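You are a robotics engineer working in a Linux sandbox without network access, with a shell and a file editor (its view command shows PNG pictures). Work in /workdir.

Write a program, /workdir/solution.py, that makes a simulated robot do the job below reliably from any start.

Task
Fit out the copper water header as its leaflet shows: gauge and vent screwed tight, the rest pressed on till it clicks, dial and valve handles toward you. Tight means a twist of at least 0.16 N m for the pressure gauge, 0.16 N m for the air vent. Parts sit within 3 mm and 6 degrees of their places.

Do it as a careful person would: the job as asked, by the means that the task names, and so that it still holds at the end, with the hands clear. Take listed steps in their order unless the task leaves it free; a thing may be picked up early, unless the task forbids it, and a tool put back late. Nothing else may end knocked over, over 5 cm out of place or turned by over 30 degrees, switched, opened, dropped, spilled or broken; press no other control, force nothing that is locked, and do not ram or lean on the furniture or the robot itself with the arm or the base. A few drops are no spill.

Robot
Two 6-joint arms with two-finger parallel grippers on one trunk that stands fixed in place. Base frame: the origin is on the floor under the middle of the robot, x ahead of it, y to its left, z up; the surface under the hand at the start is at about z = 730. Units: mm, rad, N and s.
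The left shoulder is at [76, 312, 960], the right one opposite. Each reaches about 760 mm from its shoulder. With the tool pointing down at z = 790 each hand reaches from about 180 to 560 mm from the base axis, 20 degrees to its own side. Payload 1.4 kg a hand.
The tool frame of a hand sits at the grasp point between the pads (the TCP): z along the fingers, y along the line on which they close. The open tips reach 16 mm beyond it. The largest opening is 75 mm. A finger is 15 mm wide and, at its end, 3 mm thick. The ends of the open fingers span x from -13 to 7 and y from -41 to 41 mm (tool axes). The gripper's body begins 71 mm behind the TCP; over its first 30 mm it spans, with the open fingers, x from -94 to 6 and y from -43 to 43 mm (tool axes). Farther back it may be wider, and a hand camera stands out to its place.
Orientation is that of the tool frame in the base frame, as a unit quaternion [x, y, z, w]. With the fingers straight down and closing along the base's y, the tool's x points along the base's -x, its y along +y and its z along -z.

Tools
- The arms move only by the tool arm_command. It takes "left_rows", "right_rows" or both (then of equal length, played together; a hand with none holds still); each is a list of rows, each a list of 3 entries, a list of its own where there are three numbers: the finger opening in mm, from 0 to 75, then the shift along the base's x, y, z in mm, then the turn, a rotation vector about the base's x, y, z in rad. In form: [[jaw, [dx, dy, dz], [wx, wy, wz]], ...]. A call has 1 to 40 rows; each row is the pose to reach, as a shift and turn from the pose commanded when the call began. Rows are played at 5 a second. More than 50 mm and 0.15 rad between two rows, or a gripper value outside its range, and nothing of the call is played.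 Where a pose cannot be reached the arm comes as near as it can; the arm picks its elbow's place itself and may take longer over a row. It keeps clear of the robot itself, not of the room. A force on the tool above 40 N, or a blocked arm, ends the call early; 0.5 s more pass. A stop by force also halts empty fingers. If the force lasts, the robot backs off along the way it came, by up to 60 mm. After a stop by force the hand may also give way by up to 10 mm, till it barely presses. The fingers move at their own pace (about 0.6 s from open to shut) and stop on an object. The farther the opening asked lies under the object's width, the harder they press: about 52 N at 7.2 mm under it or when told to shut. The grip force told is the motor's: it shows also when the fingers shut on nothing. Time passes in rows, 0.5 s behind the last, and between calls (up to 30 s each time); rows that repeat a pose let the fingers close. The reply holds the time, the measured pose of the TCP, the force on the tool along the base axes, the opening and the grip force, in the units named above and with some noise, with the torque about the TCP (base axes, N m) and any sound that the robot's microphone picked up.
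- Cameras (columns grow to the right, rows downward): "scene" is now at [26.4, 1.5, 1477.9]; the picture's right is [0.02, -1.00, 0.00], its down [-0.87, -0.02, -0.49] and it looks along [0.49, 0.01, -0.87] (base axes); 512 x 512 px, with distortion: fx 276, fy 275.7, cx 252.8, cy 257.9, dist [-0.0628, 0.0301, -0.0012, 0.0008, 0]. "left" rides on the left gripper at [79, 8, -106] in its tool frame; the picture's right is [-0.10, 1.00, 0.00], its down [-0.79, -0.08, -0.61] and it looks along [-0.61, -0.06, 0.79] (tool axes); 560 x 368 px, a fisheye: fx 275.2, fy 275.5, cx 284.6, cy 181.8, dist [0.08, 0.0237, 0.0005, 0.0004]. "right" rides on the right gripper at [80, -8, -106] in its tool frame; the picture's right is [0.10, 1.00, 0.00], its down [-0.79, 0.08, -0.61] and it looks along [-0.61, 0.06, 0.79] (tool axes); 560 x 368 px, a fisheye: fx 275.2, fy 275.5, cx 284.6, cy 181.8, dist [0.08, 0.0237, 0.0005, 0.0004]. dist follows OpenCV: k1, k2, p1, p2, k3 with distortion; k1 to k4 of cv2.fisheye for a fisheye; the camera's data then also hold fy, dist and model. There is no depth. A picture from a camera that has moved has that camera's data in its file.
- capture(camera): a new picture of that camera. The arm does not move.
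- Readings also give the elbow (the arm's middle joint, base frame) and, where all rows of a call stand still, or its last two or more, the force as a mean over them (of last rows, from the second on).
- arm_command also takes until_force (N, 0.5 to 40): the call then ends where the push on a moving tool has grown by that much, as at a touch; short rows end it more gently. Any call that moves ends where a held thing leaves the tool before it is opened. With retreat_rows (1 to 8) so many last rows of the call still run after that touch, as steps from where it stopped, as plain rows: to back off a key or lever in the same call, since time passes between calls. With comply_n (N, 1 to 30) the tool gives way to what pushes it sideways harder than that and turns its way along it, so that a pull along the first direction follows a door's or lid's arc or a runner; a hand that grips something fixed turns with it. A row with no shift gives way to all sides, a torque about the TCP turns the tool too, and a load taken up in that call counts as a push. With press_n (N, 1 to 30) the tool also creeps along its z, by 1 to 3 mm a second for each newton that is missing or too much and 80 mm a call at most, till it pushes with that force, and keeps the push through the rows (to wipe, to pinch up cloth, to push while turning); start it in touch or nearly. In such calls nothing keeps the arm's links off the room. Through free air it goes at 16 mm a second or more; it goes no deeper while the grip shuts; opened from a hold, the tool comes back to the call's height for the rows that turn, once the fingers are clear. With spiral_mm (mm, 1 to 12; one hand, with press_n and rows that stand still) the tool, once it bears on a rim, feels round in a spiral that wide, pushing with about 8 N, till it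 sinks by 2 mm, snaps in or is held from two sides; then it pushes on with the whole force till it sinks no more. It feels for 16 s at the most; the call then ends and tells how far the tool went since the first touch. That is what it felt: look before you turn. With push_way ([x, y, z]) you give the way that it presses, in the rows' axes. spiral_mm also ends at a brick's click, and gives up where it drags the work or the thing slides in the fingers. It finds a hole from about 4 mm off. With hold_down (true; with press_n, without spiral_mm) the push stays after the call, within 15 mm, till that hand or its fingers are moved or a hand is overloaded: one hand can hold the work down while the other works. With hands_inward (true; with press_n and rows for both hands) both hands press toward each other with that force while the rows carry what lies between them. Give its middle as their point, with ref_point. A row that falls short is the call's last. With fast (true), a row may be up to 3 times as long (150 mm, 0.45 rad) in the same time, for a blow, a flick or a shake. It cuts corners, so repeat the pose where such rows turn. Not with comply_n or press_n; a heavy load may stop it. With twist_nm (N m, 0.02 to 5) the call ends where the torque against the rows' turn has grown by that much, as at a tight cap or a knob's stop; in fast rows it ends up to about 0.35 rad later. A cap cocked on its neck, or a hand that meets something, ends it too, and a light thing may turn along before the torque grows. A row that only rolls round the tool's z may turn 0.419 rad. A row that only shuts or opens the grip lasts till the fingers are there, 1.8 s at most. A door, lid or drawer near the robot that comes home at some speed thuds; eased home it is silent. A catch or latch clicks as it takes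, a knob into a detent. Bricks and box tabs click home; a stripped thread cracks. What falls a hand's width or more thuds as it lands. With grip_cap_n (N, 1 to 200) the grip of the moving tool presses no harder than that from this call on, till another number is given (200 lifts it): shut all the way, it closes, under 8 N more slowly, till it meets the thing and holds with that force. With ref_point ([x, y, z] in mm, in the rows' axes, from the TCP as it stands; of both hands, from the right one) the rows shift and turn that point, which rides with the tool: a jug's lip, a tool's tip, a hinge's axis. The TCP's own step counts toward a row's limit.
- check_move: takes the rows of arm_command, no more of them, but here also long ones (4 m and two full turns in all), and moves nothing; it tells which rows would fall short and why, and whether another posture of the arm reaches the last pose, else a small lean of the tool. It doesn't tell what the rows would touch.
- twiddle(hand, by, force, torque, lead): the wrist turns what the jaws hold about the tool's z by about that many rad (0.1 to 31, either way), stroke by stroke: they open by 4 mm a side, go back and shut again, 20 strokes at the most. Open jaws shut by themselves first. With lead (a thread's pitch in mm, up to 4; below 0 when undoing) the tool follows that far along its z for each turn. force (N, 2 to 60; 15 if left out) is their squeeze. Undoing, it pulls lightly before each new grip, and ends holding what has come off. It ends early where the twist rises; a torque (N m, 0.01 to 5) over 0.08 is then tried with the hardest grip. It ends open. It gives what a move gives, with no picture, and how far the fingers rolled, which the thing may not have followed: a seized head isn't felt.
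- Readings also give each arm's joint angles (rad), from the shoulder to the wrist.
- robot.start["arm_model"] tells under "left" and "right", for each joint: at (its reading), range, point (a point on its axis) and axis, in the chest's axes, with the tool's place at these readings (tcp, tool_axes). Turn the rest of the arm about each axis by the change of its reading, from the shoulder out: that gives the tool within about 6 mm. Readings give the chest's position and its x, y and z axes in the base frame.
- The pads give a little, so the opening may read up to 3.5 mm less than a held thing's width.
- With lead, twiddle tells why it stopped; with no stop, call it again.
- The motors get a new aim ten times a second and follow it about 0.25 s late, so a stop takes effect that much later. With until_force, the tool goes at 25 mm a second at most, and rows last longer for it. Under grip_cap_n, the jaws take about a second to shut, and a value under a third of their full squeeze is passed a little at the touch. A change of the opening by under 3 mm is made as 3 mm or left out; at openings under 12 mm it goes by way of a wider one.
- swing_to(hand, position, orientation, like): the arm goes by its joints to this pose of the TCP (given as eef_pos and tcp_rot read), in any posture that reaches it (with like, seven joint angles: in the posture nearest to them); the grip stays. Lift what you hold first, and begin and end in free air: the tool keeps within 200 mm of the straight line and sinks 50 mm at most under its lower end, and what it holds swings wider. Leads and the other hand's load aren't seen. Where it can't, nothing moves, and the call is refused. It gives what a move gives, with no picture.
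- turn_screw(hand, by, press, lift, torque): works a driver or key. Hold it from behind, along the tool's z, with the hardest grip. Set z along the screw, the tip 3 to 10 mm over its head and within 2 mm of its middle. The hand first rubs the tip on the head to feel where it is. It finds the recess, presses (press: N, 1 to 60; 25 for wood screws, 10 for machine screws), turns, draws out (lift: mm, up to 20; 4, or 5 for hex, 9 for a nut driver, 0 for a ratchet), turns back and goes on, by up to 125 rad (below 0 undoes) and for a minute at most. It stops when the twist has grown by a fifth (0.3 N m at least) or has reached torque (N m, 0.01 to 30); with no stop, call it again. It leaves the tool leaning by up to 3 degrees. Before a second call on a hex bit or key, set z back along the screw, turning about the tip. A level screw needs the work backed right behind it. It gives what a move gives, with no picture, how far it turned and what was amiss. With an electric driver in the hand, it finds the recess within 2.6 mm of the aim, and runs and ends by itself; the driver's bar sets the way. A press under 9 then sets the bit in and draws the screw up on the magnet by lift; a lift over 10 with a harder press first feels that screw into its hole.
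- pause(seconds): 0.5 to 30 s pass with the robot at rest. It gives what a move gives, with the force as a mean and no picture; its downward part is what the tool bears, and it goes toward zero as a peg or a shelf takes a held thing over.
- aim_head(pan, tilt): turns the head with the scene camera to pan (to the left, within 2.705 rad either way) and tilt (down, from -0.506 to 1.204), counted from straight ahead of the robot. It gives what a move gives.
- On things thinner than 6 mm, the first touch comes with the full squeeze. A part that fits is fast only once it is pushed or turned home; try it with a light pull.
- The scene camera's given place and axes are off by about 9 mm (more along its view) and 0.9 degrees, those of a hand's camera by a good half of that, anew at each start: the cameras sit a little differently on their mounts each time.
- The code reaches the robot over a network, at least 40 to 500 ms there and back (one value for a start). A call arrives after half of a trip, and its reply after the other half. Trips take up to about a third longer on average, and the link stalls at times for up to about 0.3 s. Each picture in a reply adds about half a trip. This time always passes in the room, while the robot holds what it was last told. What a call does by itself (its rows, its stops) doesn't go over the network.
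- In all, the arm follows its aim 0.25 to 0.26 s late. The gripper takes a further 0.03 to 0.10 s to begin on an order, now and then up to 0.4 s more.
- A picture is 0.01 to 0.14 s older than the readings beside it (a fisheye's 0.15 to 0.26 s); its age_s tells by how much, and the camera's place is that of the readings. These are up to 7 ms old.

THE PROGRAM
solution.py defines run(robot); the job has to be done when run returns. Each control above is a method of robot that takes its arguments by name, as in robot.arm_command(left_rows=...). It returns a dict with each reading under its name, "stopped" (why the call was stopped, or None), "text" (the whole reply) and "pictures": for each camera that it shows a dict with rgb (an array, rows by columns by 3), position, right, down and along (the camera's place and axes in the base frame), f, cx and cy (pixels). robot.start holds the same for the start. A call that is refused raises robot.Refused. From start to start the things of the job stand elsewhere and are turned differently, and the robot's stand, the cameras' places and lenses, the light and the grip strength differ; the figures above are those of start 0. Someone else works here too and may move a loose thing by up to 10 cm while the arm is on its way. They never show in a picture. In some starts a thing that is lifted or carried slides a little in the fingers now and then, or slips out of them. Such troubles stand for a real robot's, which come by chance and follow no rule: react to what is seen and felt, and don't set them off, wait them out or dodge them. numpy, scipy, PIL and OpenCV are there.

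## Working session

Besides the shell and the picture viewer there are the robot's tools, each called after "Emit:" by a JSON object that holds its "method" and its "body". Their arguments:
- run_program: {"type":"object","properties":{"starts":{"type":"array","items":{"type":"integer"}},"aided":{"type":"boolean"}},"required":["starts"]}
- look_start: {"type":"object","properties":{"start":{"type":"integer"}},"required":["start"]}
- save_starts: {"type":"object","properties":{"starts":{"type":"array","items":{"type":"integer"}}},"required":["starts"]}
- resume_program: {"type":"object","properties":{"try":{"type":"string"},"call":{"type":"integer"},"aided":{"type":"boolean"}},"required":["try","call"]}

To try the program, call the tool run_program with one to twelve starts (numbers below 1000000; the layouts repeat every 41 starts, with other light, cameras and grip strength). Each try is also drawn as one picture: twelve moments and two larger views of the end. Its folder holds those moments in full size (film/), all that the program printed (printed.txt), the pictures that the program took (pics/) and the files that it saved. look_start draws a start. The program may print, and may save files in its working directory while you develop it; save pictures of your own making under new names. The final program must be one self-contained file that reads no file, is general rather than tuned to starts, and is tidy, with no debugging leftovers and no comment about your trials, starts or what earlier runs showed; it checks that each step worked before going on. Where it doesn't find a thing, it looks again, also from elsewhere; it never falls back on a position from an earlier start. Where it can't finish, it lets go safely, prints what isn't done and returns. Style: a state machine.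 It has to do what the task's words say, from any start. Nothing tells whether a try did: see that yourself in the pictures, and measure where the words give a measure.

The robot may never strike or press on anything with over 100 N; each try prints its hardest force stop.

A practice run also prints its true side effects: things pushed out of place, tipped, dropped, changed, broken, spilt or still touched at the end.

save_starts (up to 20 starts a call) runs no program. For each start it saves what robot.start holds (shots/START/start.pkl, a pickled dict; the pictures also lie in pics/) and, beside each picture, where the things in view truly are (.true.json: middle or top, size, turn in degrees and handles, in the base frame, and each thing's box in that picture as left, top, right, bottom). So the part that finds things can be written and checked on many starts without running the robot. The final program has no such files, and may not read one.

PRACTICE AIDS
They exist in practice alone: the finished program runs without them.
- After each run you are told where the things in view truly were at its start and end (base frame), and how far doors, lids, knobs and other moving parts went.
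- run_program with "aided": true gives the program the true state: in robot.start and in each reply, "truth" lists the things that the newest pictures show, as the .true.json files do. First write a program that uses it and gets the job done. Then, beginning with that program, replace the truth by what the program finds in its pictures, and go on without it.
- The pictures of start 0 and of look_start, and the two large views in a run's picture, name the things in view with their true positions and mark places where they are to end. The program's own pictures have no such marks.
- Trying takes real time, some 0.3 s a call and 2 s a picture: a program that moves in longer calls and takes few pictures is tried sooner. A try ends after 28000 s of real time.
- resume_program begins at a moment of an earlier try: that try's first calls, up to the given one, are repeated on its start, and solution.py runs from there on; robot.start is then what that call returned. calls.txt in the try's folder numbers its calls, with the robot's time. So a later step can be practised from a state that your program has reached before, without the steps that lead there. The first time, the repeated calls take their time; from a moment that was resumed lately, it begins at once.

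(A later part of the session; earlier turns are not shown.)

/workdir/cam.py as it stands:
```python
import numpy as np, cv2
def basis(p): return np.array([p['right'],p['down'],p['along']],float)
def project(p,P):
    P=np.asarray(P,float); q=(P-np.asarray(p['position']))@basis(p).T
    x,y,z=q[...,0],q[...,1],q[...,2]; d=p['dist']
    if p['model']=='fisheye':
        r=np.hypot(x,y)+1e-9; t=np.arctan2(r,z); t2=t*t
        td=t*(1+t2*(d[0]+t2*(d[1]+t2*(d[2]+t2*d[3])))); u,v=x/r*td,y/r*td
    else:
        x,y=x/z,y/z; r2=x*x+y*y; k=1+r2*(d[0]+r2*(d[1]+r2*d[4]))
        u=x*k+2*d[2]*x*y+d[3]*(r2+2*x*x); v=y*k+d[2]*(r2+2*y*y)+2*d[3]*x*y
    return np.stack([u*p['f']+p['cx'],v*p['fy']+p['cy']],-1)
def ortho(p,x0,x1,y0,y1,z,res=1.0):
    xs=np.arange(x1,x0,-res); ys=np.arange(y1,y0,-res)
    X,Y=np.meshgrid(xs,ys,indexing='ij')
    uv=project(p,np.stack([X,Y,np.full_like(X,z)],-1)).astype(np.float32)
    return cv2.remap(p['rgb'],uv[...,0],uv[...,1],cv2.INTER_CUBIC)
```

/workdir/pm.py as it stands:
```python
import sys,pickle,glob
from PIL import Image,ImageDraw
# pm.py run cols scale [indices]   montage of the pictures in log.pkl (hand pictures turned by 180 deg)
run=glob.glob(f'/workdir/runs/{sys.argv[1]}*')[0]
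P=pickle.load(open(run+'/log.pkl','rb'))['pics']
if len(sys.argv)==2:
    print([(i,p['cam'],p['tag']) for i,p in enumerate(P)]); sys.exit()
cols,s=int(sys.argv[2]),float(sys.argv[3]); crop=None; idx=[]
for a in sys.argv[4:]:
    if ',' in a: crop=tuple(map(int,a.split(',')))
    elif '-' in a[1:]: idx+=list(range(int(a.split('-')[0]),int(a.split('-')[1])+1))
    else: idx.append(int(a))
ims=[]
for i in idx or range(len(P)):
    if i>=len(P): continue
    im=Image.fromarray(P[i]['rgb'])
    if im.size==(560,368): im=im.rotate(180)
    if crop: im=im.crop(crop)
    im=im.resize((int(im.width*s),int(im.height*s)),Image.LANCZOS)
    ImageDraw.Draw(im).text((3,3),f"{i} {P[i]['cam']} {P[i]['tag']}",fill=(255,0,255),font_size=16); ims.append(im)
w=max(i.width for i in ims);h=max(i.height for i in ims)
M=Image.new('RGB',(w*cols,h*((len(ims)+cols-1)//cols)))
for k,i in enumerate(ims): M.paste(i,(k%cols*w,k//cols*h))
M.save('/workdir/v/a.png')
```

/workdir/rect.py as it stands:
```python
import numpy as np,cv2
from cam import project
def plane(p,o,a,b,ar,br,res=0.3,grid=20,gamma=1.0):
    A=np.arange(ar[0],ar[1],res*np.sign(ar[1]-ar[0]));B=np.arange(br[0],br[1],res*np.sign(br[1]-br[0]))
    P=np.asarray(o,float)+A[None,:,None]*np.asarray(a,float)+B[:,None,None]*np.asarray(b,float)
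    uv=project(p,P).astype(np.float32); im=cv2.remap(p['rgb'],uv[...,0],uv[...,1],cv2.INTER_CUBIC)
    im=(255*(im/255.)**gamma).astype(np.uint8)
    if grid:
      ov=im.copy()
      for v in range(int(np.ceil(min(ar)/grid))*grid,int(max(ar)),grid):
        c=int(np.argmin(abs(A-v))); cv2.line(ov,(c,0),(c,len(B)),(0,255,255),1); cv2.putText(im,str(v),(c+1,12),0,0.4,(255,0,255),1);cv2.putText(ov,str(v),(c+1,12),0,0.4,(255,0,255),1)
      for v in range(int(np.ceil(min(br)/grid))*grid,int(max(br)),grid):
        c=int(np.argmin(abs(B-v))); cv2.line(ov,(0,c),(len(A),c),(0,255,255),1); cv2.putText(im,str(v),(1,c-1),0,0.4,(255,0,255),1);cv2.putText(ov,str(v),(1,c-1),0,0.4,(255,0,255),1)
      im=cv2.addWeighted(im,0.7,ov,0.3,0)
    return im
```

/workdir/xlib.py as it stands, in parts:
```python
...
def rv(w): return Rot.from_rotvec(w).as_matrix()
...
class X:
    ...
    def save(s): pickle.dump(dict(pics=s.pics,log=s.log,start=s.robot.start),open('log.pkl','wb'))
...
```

View /workdir/v/b.png

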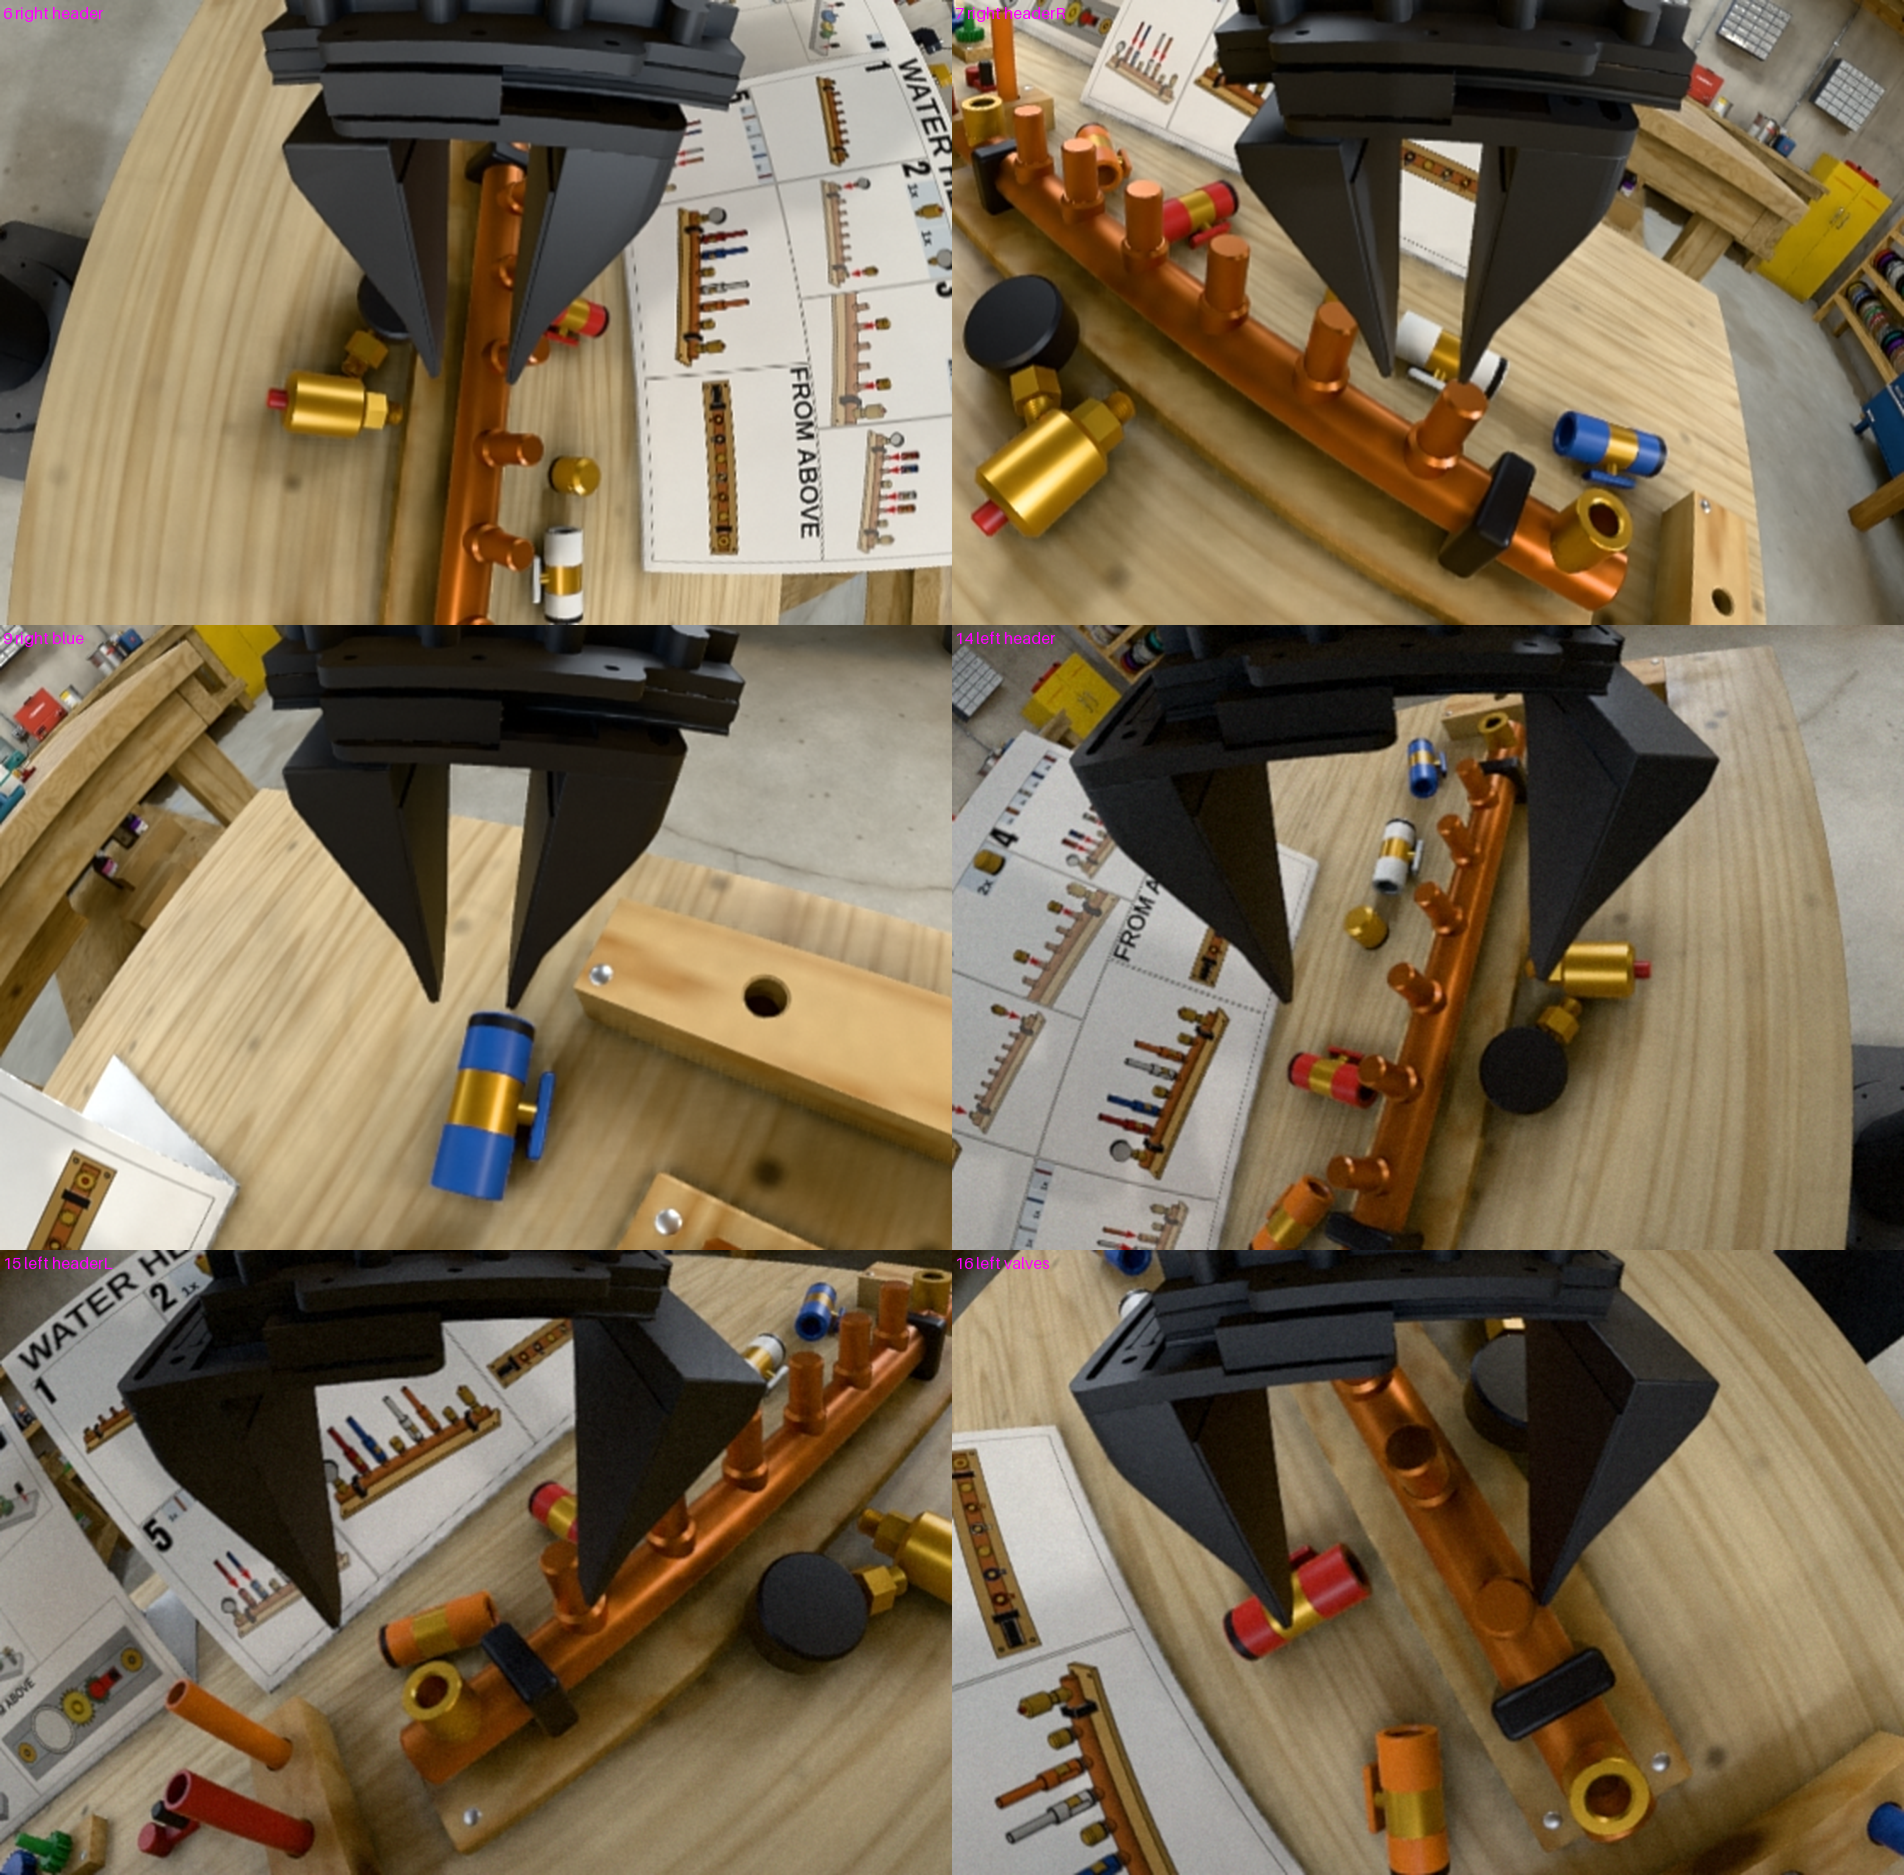

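```bash
cd /workdir; cat > ba0.py <<'E'
from xlib import *
from cam import *
from scipy.optimize import least_squares
P=pickle.load(open('runs/006_start0/log.pkl','rb'))['pics']
obs={7:((952,0),dict(s1=(1031,113),s2=(1079,146),s3=(1146,189),s4=(1229,246),s5=(1333,315),s6=(1465,396),R=(1607,517),L=(982,104),vt=(985,522),g=(1015,322),h2=(1723,601),bs=(1706,506))),
15:((0,1250),dict(s1=(561,1555),s4=(806,1361),s5=(855,1319),s6=(897,1290),L=(433,1689),R=(933,1277),po=(178,1694),pr=(181,1788),c1=(472,1817),g=(812,1603))),
14:((952,625),dict(s1=(1341,1170),s2=(1371,1072),s3=(1400,976),s4=(1427,894),s5=(1448,824),s6=(1466,768),R=(1497,721),cap=(1361,920),g=(1521,1073),vt=(1649,970))),
16:((952,1250),dict(s2=(1411,1448),s1=(1504,1606),L=(1609,1797),c2=(1552,1820),c1=(1661,1763))),
6:((0,0),dict(s4=(531,450),s5=(523,553),cap=(584,476),vt=(268,398)))}
known=dict(cap=(602,-58,760),vt=(395,-34.6,746),po=(565,265,826),pr=(515,265,826))
free=dict(g=(460,30,760),h2=(520,-300,760),bs=(580,-300,760),c1=(490,210,745),c2=(540,210,745))
def cam(p,d):
    q=dict(p);R=rv(d[3:]);q['position']=p['position']+d[:3]
    for k in('right','down','along'): q[k]=R@p[k]
    return q
def un(x):
    c,yaw,sp,zs,e,zl=x[:2],x[2],x[3],x[4],x[5],x[6]; u=np.array([-np.sin(yaw),np.cos(yaw)])
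    pts=dict(known)
    for i in range(6): pts[f's{i+1}']=np.r_[c+u*sp*(2.5-i),zs]
    pts['L']=np.r_[c+u*e,zl];pts['R']=np.r_[c-u*e,zl]
    for j,k in enumerate(free): pts[k]=x[7+3*j:10+3*j]
    return pts,x[7+3*len(free):].reshape(-1,6)
def res(x):
    pts,D=un(x);r=[]
    for (i,(o,ob)),d in zip(obs.items(),D):
        c=cam(P[i],d)
        for k,(u,v) in ob.items():
            r+=list(project(c,pts[k])-[559-((u-o[0]+.5)/1.7-.5),367-((v-o[1]+.5)/1.7-.5)])
        r+=list(d[:3]/10)+list(d[3:]/0.1)
    return np.array(r)
x0=np.r_[520,0,0,55,800,200,790,np.concatenate(list(free.values())),np.zeros(6*len(obs))]
s=least_squares(res,x0,loss='soft_l1');pts,D=un(s.x);print(s.x[:7],np.std(s.fun));
for k,v in pts.items(): print(k,np.array(v))
for i,d in zip(obs,D):
    p=P[i];c=cam(p,d);h=p['cam'];t=np.array(p['state'][h+'_eef_pos'])
    print(i,d[:3],np.degrees(d[3:]),'tcp err',d[:3]+rv(d[3:])@(t-p['position'])-(t-p['position']))
pickle.dump({i:cam(P[i],d) for i,d in zip(obs,D)},open('ba0.pkl','wb'))
E
python3 ba0.py; python3 - <<'E'
import json,pickle
from PIL import Image
ims=[]
for s,n in((23,'white valve'),(31,'red valve'),(32,'orange valve'),(21,'pressure gauge'),(10,'air vent'),(1,'pressure gauge'),(14,'pressure gauge'),(25,'pressure gauge'),(26,'pressure gauge')):
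  for c in('left','right','scene'):
    for t in json.load(open(f'shots/{s}/pics/000_{c}.true.json'))['things']:
      if t['name']==n and 'box' in t:
        l,tp,r,b=t['box'];cx,cy=(l+r)//2,(tp+b)//2;w=45 if c!='scene' else 25
        im=Image.open(f'shots/{s}/pics/000_{c}.png').crop((cx-w,cy-w,cx+w,cy+w)).resize((270,270),Image.LANCZOS)
        ims.append(im.rotate(180) if c!='scene' else im);print(s,c,t['name'],t['yaw'],t['tilt'],end=' | ')
M=Image.new('RGB',(270*6,270*((len(ims)+5)//6)))
for k,i in enumerate(ims): M.paste(i,(k%6*270,k//6*270))
M.save('v/a.png')
E
```

```text
[509.2  -20.41  -0.01  50.17 811.   190.99 795.42] 0.6156685767707103
cap [602 -58 760]
vt [395.  -34.6 746. ]
po [565 265 826]
pr [515 265 826]
s1 [510.22 105.01 811.  ]
s2 [509.81  54.84 811.  ]
s3 [509.4    4.67 811.  ]
s4 [508.99 -45.49 811.  ]
s5 [508.58 -95.66 811.  ]
s6 [ 508.17 -145.83  811.  ]
L [510.76 170.57 795.42]
R [ 507.63 -211.39  795.42]
g [453.95  31.88 754.89]
h2 [ 520.51 -292.44  769.81]
bs [ 585.94 -296.44  754.54]
c1 [484.57 193.09 743.71]
c2 [535.   193.18 740.21]
7 [-0.15  8.   -1.97] [ 0.1   0.31 -4.49] tcp err [ 1.15  0.28 -2.48]
15 [-1.05  0.46 -2.6 ] [ 0.97 -0.66  1.44] tcp err [ 0.27  4.39 -1.69]
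14 [-13.82  -4.16  -3.78] [ 1.37 -2.84  2.64] tcp err [-6.58  1.45 -1.51]
16 [-0.57  3.42 -2.13] [0.69 1.01 1.36] tcp err [-2.39  5.29 -2.61]
6 [-20.5   -4.82 -12.22] [ 2.6  -4.47 -4.52] tcp err [-8.83 -4.49 -5.81]
23 left white valve -105.0 0 | 23 right white valve -105.0 0 | 23 scene white valve -105.0 0 | 31 left red valve 47.0 0 | 31 right red valve 47.0 0 | 31 scene red valve 47.0 0 | 32 left orange valve 14.0 0 | 32 right orange valve 14.0 0 | 21 left pressure gauge -167.0 0 | 21 right pressure gauge -167.0 0 | 21 scene pressure gauge -167.0 0 | 10 left air vent 130.0 74 | 10 right air vent 130.0 74 | 10 scene air vent 130.0 74 | 1 left pressure gauge -86.0 69 | 1 right pressure gauge -86.0 69 | 1 scene pressure gauge -86.0 69 | 14 left pressure gauge -20.0 69 | 14 right pressure gauge -20.0 69 | 14 scene pressure gauge -20.0 69 | 25 left pressure gauge 96.0 108 | 25 right pressure gauge 96.0 108 | 25 scene pressure gauge 96.0 108 | 26 left pressure gauge 8.0 111 | 26 right pressure gauge 8.0 111 | 26 scene pressure gauge 8.0 111 | 
```

View /workdir/v/a.png

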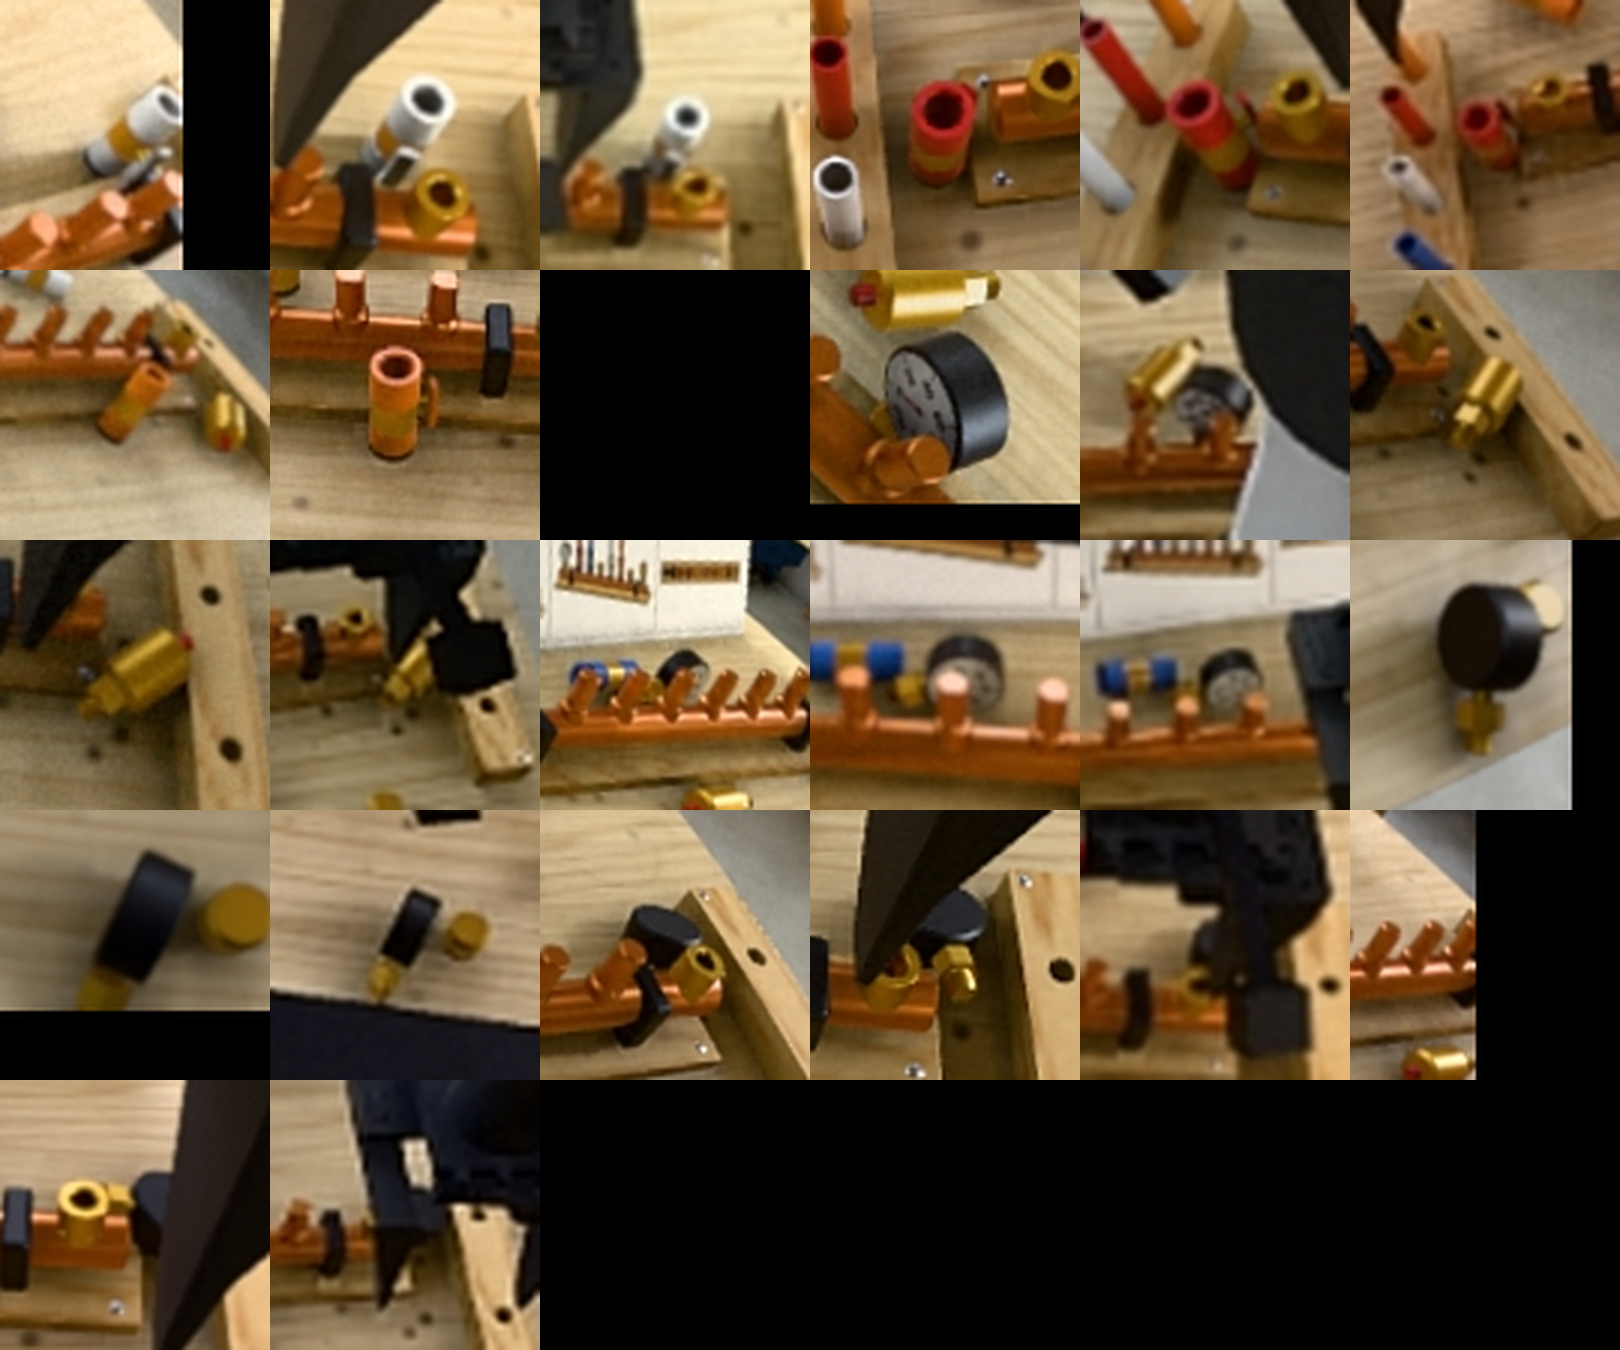

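```bash
cd /workdir
mkdir -p src; cat > src/a_geom.py <<'E'
import base64
import zlib

import cv2
import numpy as np
from scipy.spatial import ConvexHull
from scipy.spatial.transform import Rotation

# --------------------------------------------------------------------------
# Poses are 4 x 4 matrices; lengths are in mm and angles in rad.
# --------------------------------------------------------------------------

EX, EY, EZ = np.eye(3)
DEG = np.pi / 180


def unit(v):
    return v / (np.linalg.norm(v, axis=-1, keepdims=True) + 1e-12)


def wrap(angle):
    return (angle + np.pi) % (2 * np.pi) - np.pi


def angle_between(a, b):
    return np.arccos(np.clip((unit(a) * unit(b)).sum(-1), -1, 1))


def turn(rotvec):
    rotvec = np.asarray(rotvec, float)
    return Rotation.from_rotvec(rotvec.reshape(-1, 3)).as_matrix().reshape(rotvec.shape + (3,))


def rotvec_of(R):
    return Rotation.from_matrix(R[..., :3, :3].reshape(-1, 3, 3)).as_rotvec().reshape(R.shape[:-2] + (3,))


def pose(p=(0, 0, 0), R=np.eye(3)):
    p, R = np.asarray(p, float), np.asarray(R, float)
    T = np.zeros(np.broadcast_shapes(p.shape[:-1], R.shape[:-2]) + (4, 4))
    T[..., :3, :3], T[..., :3, 3], T[..., 3, 3] = R, p, 1
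    return T


def spin(axis, angle):
    return pose(R=turn(np.asarray(angle, float)[..., None] * axis))


def inv(T):
    Rt = np.swapaxes(T[..., :3, :3], -1, -2)
    return pose(-(Rt @ T[..., :3, 3:])[..., 0], Rt)


def apply(T, points):
    """Points (n, 3) moved by one pose, or by each of many poses."""
    points = np.asarray(points, float)
    if points.ndim == 1:
        return T[..., :3, :3] @ points + T[..., :3, 3]
    return points @ np.swapaxes(T[..., :3, :3], -1, -2) + T[..., None, :3, 3]


def nudge(shift, rotvec, centre):
    """The motion that turns about centre and then shifts."""
    R = turn(rotvec)
    return pose(np.asarray(shift) + centre - R @ centre, R)


def frame_along(z, x_hint=EX):
    """A rotation whose z axis is z and whose x axis is near x_hint."""
    z = unit(np.asarray(z, float))
    y = np.cross(z, x_hint)
    y = unit(y if np.linalg.norm(y) > 1e-6 else np.cross(z, EY))
    return np.stack([np.cross(y, z), y, z], 1)


def heading(v):
    return np.arctan2(v[..., 1], v[..., 0])


def grid(*axes):
    """Every combination of the given values, as one flat array for each axis."""
    return [a.ravel() for a in np.meshgrid(*axes, indexing="ij")]
E
cat > src/b_shapes.py <<'E'
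# --------------------------------------------------------------------------
# Shapes: every thing is a union of cones and convex blocks, each of one material.
# --------------------------------------------------------------------------

OTHER, WOOD, PAPER, ROBOT, COPPER, BRASS, BLACK, RED, BLUE, WHITE, ORANGE, DIAL, BORE = range(13)
MATERIALS = 13


class Cone:
    """A cut cone from z0 to z1 of its frame; its ends may show a disc of another material."""

    def __init__(self, z0, z1, r0, r1, material, frame=np.eye(4), ends=(None, None)):
        self.frame = frame @ pose([0, 0, z0])
        self.back = inv(self.frame)
        self.h, self.r0, self.r1, self.material, self.ends = z1 - z0, r0, r1, material, ends
        self.centre = apply(self.frame, [0, 0, self.h / 2])
        self.radius = np.hypot(self.h / 2, max(r0, r1))

    def cast(self, eye, rays):
        e, d = apply(self.back, eye), rays @ self.frame[:3, :3]
        k = (self.r1 - self.r0) / self.h
        re = self.r0 + k * e[2]
        a = d[:, 0] ** 2 + d[:, 1] ** 2 - (k * d[:, 2]) ** 2
        b = e[0] * d[:, 0] + e[1] * d[:, 1] - re * k * d[:, 2]
        disc = b * b - a * (e[0] ** 2 + e[1] ** 2 - re * re)
        t = (-b - np.sqrt(np.maximum(disc, 0))) / np.where(np.abs(a) < 1e-9, 1e-9, a)
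        z = e[2] + t * d[:, 2]
        depth = np.where((disc > 0) & (t > 0) & (z >= 0) & (z <= self.h), t, np.inf)
        material = np.full(len(rays), self.material)
        if not 0 <= e[2] <= self.h:
            z, r, end = (0, self.r0, self.ends[0]) if e[2] < 0 else (self.h, self.r1, self.ends[1])
            t = (z - e[2]) / np.where(np.abs(d[:, 2]) < 1e-9, 1e-9, d[:, 2])
            rho = np.hypot(e[0] + t * d[:, 0], e[1] + t * d[:, 1])
            hit = (t > 0) & (rho <= r)
            depth[hit] = t[hit]
            if end:
                material[hit & (rho < end[0])] = end[1]
        return depth, material

    def outline(self, eye, step):
        """Points on the rims and flanks as seen from eye, with their tangents."""
        e, points, tangents = apply(self.back, eye), [], []
        rims = [(0, self.r0), (self.h, self.r1)]
        rims += [(z, end[0]) for z, end in zip((0, self.h), self.ends) if end]
        for z, r in rims:
            a = np.linspace(0, 2 * np.pi, max(8, int(2 * np.pi * r / step)), endpoint=False)
            points.append(np.stack([r * np.cos(a), r * np.sin(a), 0 * a + z], 1))
            tangents.append(np.stack([-np.sin(a), np.cos(a), 0 * a], 1))
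        k = (self.r1 - self.r0) / self.h
        c = (self.r0 + k * e[2]) / (np.hypot(e[0], e[1]) + 1e-9)
        if abs(c) < 1:
            n = max(1, int(self.h / step))
            z = (np.arange(n) + 0.5) * self.h / n
            for a in heading(e) + np.arccos(c) * np.array([1, -1]):
                r = self.r0 + k * z
                points.append(np.stack([r * np.cos(a), r * np.sin(a), z], 1))
                tangents.append(np.tile(unit(np.array([k * np.cos(a), k * np.sin(a), 1])), (n, 1)))
        return apply(self.frame, np.vstack(points)), np.vstack(tangents) @ self.frame[:3, :3].T

    def distance(self, points):
        p = points @ self.back[:3, :3].T.astype(points.dtype) + self.back[:3, 3].astype(points.dtype)
        a = np.hypot(p[..., 0], p[..., 1]) - max(self.r0, self.r1)
        b = np.abs(p[..., 2] - self.h / 2) - self.h / 2
        return np.hypot(np.maximum(a, 0), np.maximum(b, 0)) + np.minimum(np.maximum(a, b), 0)

    def surface(self, step):
        """Points all over the surface, with their normals and materials."""
        points, normals, materials = [], [], []
        n = max(1, round(self.h / step))
        rings = [(z, self.r0 + (self.r1 - self.r0) * z / self.h, 0, None) for z in (np.arange(n) + 0.5) * self.h / n]
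        for z, r, side, end in ((0, self.r0, -1, self.ends[0]), (self.h, self.r1, 1, self.ends[1])):
            rings += [(z, rho, side, end) for rho in np.arange(r - step / 3, 0, -step)]
        for z, r, side, end in rings:
            a = np.linspace(0, 2 * np.pi, max(3, round(2 * np.pi * r / step)), endpoint=False) + z
            out = np.stack([np.cos(a), np.sin(a), 0 * a], 1)
            points.append(out * r + z * EZ)
            normals.append(0 * out + side * EZ if side else out)
            materials += [end[1] if end and r < end[0] else self.material] * len(a)
        return apply(self.frame, np.vstack(points)), np.vstack(normals) @ self.frame[:3, :3].T, np.array(materials)


class Block:
    """The convex hull of some corners."""

    def __init__(self, corners, material):
        self.corners, self.material = np.asarray(corners, float), material
        hull = ConvexHull(self.corners)
        self.faces = self.corners[hull.simplices], hull.equations[:, :3]
        self.planes = np.unique(hull.equations.round(6), axis=0)
        self.edges = [[self.corners[v] for v in face if v in hull.simplices[j]]
                      for i, face in enumerate(hull.simplices) for j in hull.neighbors[i]
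                      if j > i and hull.equations[i, :3] @ hull.equations[j, :3] < 0.9999]
        self.centre = (self.corners.min(0) + self.corners.max(0)) / 2
        self.radius = np.linalg.norm(self.corners - self.centre, axis=1).max()

    def cast(self, eye, rays):
        slope = rays @ self.planes[:, :3].T
        t = -(self.planes[:, :3] @ eye + self.planes[:, 3]) / np.where(np.abs(slope) < 1e-9, 1e-9, slope)
        near = np.where(slope <= -1e-9, t, -np.inf).max(1)
        far = np.where(slope > -1e-9, t, np.inf).min(1)
        return np.where((near < far) & (near > 0), near, np.inf), np.full(len(rays), self.material)

    def outline(self, eye, step):
        points, tangents = [], []
        for a, b in self.edges:
            n = max(1, int(np.linalg.norm(b - a) / step))
            points.append(a + (b - a) * ((np.arange(n) + 0.5) / n)[:, None])
            tangents.append(np.tile(unit(b - a), (n, 1)))
        return np.vstack(points), np.vstack(tangents)

    def distance(self, points):
        planes = self.planes.astype(points.dtype)
        return (points @ planes[:, :3].T + planes[:, 3]).max(-1)

    def surface(self, step):
        points, normals, rng = [], [], np.random.default_rng(0)
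        for (a, b, c), normal in zip(*self.faces):
            n = max(1, round(np.linalg.norm(np.cross(b - a, c - a)) / 2 / step ** 2))
            points.append(rng.dirichlet([1, 1, 1], n) @ np.array([a, b, c]))
            normals.append(np.tile(normal, (n, 1)))
        points = np.vstack(points)
        return points, np.vstack(normals), np.full(len(points), self.material)


def box(x, y, z, material):
    return Block(np.stack(grid(x, y, z), 1), material)


def rounded_box(x, y, z, r, material):
    """A box whose edges are cut back by r."""
    inner = [(lo + r, hi - r) for lo, hi in (x, y, z)]
    return Block(np.vstack([np.stack(grid(*inner[:i], side, *inner[i + 1:]), 1)
                            for i, side in enumerate((x, y, z))]), material)


def hexagon(z0, z1, flats, material):
    a, z = grid(np.arange(6) * 60 * DEG, (z0, z1))
    r = flats / np.sqrt(3)
    return Block(np.stack([r * np.cos(a), r * np.sin(a), z], 1), material)


class Shape:
    """A rigid union of cones and blocks."""

    def __init__(self, solids):
        self.solids = solids
        self.centres = np.array([s.centre for s in solids])
        self.radii = np.array([s.radius for s in solids])
        self.centre = (self.centres.min(0) + self.centres.max(0)) / 2
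        self.radius = (np.linalg.norm(self.centres - self.centre, axis=1) + self.radii).max()
        self._surfaces = {}

    def distance(self, points):
        return np.min([s.distance(points) for s in self.solids], 0)

    def surface(self, step):
        """Points on the outside, about step apart, with their normals and materials."""
        if step not in self._surfaces:
            p, n, m = (np.concatenate(a) for a in zip(*(s.surface(step) for s in self.solids)))
            outside = self.distance(p + 1.5 * n) > 0
            self._surfaces[step] = p[outside], n[outside], m[outside]
        return self._surfaces[step]

    def outline(self, eye, step):
        return tuple(np.vstack(a) for a in zip(*(s.outline(eye, step) for s in self.solids)))


def cast(scene, eye, rays):
    """Depth, material and index of the first of scene's (shape, pose) pairs that each ray meets."""
    depth = np.full(len(rays), np.inf)
    material, index = np.full(len(rays), -1), np.full(len(rays), -1)

    def pointing_at(centre, radius, e, d):
        reach = (centre - e) @ (centre - e) - radius ** 2
        return np.flatnonzero(d @ (centre - e) > np.sqrt(reach)) if reach > 0 else np.arange(len(d))

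    for i, (shape, T) in enumerate(scene):
        some = pointing_at(apply(T, shape.centre), shape.radius, eye, rays)
        e, d = apply(inv(T), eye), rays[some] @ T[:3, :3]
        for solid in shape.solids if len(some) else ():
            few = pointing_at(solid.centre, solid.radius, e, d)
            if len(few):
                t, m = solid.cast(e, d[few])
                nearer = t < depth[some[few]]
                at = some[few[nearer]]
                depth[at], material[at], index[at] = t[nearer], m[nearer], i
    return depth, material, index
E
cat > dims.py <<'E'
# parametric models for measuring
exec(open('/workdir/src/a_geom.py').read());exec(open('/workdir/src/b_shapes.py').read())
D0=dict(v_r=13,v_ring=4,v_rr=13,v_b0=22,v_b1=42,v_rb=12.5,v_bore=8,v_stem=3,v_l0=19,v_l1=23,v_lw=4,v_lz0=16,v_lz1=48,
 c_ring=4,c_r=13,c_ch=3,c_rt=10,
 a_t=10,a_tr=6.5,a_h=22,a_af=19,a_b1=64,a_c0=2,a_c1=2,a_rr=4.5,a_r=16,
 g_t=10,g_tr=6.5,g_h=22,g_af=19,g_nr=5,g_r=24,g_w=11,g_ch=1.5,g_dr=21,
 s_top=81,s_r=7.5,s_ch=1,s_c=58,s_cr=9,p_z=34,p_r=14,p_l=205,k_top=65,k_r=12,k_b=6.5,k_y=190,cl_y=158,cl_w=6,cl_x=18,cl_z=52,b_x=30,b_y=220,b_z=12)
def valve(D,col):
    return Shape([Cone(0,D['v_ring'],D['v_rr'],D['v_rr'],BLACK,ends=((D['v_bore'],BORE),None)),Cone(D['v_ring'],D['v_b0'],D['v_r'],D['v_r'],col),Cone(D['v_b0'],D['v_b1'],D['v_rb'],D['v_rb'],BRASS),
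      Cone(D['v_b1'],64,D['v_r'],D['v_r'],col,ends=(None,(D['v_bore'],BORE))),Cone(10,D['v_l0']+.5,D['v_stem'],D['v_stem'],BRASS,pose([0,0,32],frame_along(EX,EZ))),
      rounded_box((D['v_l0'],D['v_l1']),(-D['v_lw'],D['v_lw']),(D['v_lz0'],D['v_lz1']),1,col)])
def cap(D): return Shape([Cone(0,D['c_ring'],D['c_r'],D['c_r'],BLACK,ends=((7.5,BORE),None)),Cone(D['c_ring'],30-D['c_ch'],D['c_r'],D['c_r'],BRASS),Cone(30-D['c_ch'],30,D['c_r'],D['c_rt'],BRASS)])
def vent(D):
    r=D['a_r']
    return Shape([Cone(0,D['a_t'],D['a_tr'],D['a_tr'],BRASS),hexagon(D['a_t'],D['a_h'],D['a_af'],BRASS),Cone(D['a_h'],D['a_h']+D['a_c0'],r-D['a_c0'],r,BRASS),Cone(D['a_h']+D['a_c0'],D['a_b1']-D['a_c1'],r,r,BRASS),Cone(D['a_b1']-D['a_c1'],D['a_b1'],r,r-D['a_c1'],BRASS),Cone(D['a_b1'],72,D['a_rr'],D['a_rr'],RED)])
def gauge(D):
    F=pose([0,0,51],frame_along(EX,EZ));r,w,c=D['g_r'],D['g_w'],D['g_ch']
    return Shape([Cone(0,D['g_t'],D['g_tr'],D['g_tr'],BRASS),hexagon(D['g_t'],D['g_h'],D['g_af'],BRASS),Cone(D['g_h'],30,D['g_nr'],D['g_nr'],BRASS),Cone(-w,-w+c,r-c,r,BLACK,F),Cone(-w+c,w-c,r,r,BLACK,F),Cone(w-c,w,r,r-c,BLACK,F,(None,(D['g_dr'],DIAL)))])
def pipe(D,col): return Shape([Cone(0,90,8,8,col,ends=((6,BORE),(6,BORE)))])
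def header(D):
    s=[Cone(-D['p_l'],D['p_l'],D['p_r'],D['p_r'],COPPER,pose([0,0,D['p_z']],frame_along(EY)))]
    for y in np.arange(-125,126,50):
        F=pose([0,y,0]);r=D['s_r']
        s+=[Cone(D['p_z'],D['s_c'],D['s_cr'],D['s_cr'],COPPER,F),Cone(D['s_c'],D['s_top']-D['s_ch'],r,r,COPPER,F),Cone(D['s_top']-D['s_ch'],D['s_top'],r,r-D['s_ch'],COPPER,F)]
    for k in(1,-1):
        s+=[Cone(D['p_z']+5,D['k_top'],D['k_r'],D['k_r'],BRASS,pose([0,k*D['k_y'],0]),(None,(D['k_b'],BORE))),rounded_box((-D['cl_x'],D['cl_x']),(k*D['cl_y']-D['cl_w'],k*D['cl_y']+D['cl_w']),(D['b_z']-2,D['cl_z']),1.5,BLACK)]
    return Shape(s)
def truth_pose(t):
    """x axis of a part = its handle / dial direction; z = its length"""
    n=t['name']; yaw=t['yaw']*DEG; tl=t['tilt']*DEG
    return yaw,tl
E
python3 - <<'E'
from xlib import *
from rect import *
from PIL import Image
C=pickle.load(open('ba0.pkl','rb'))
o=[plane(C[7],[509,-20,730],[0,1,0],[0,0,1],(-50,-230),(100,-10),0.2,10),
 plane(C[15],[510,-20,730],[0,1,0],[0,0,1],(230,50),(100,-10),0.2,10)]
o2=[plane(C[14],[431,-34,746],[-1,0,0],[0,1,0],(-45,45),(-35,100),0.2,10),plane(C[6],[431,-34,746],[-1,0,0],[0,1,0],(-45,45),(-35,100),0.2,10)]
P=pickle.load(open('runs/006_start0/log.pkl','rb'))['pics']
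im=Image.fromarray(P[9]['rgb']).rotate(180).crop((230,215,360,350)).resize((650,675),Image.LANCZOS)
M=Image.new('RGB',(1800,1225));M.paste(Image.fromarray(np.hstack(o)),(0,0));M.paste(Image.fromarray(np.hstack(o2)),(0,550));M.paste(im,(900,550));M.save('v/a.png')
for t in P[9]['truth']: print(t) if 'valve' in t['name'] else 0
E
```

```text
{'name': 'red valve', 'centre': [587.0, 54.0, 741.0], 'size': [26.0, 36.0, 64.0], 'yaw': -91.0, 'tilt': 90, 'foot_top_z': [723.0, 760.0]}
{'name': 'blue valve', 'centre': [604.0, -237.0, 741.0], 'size': [26.0, 36.0, 64.0], 'yaw': -159.0, 'tilt': 90, 'foot_top_z': [723.0, 760.0]}
{'name': 'white valve', 'centre': [597.0, -128.0, 741.0], 'size': [26.0, 36.0, 64.0], 'yaw': -172.0, 'tilt': 90, 'foot_top_z': [723.0, 760.0]}
{'name': 'orange valve', 'centre': [587.0, 157.0, 741.0], 'size': [26.0, 36.0, 64.0], 'yaw': -24.0, 'tilt': 90, 'foot_top_z': [723.0, 760.0]}
```

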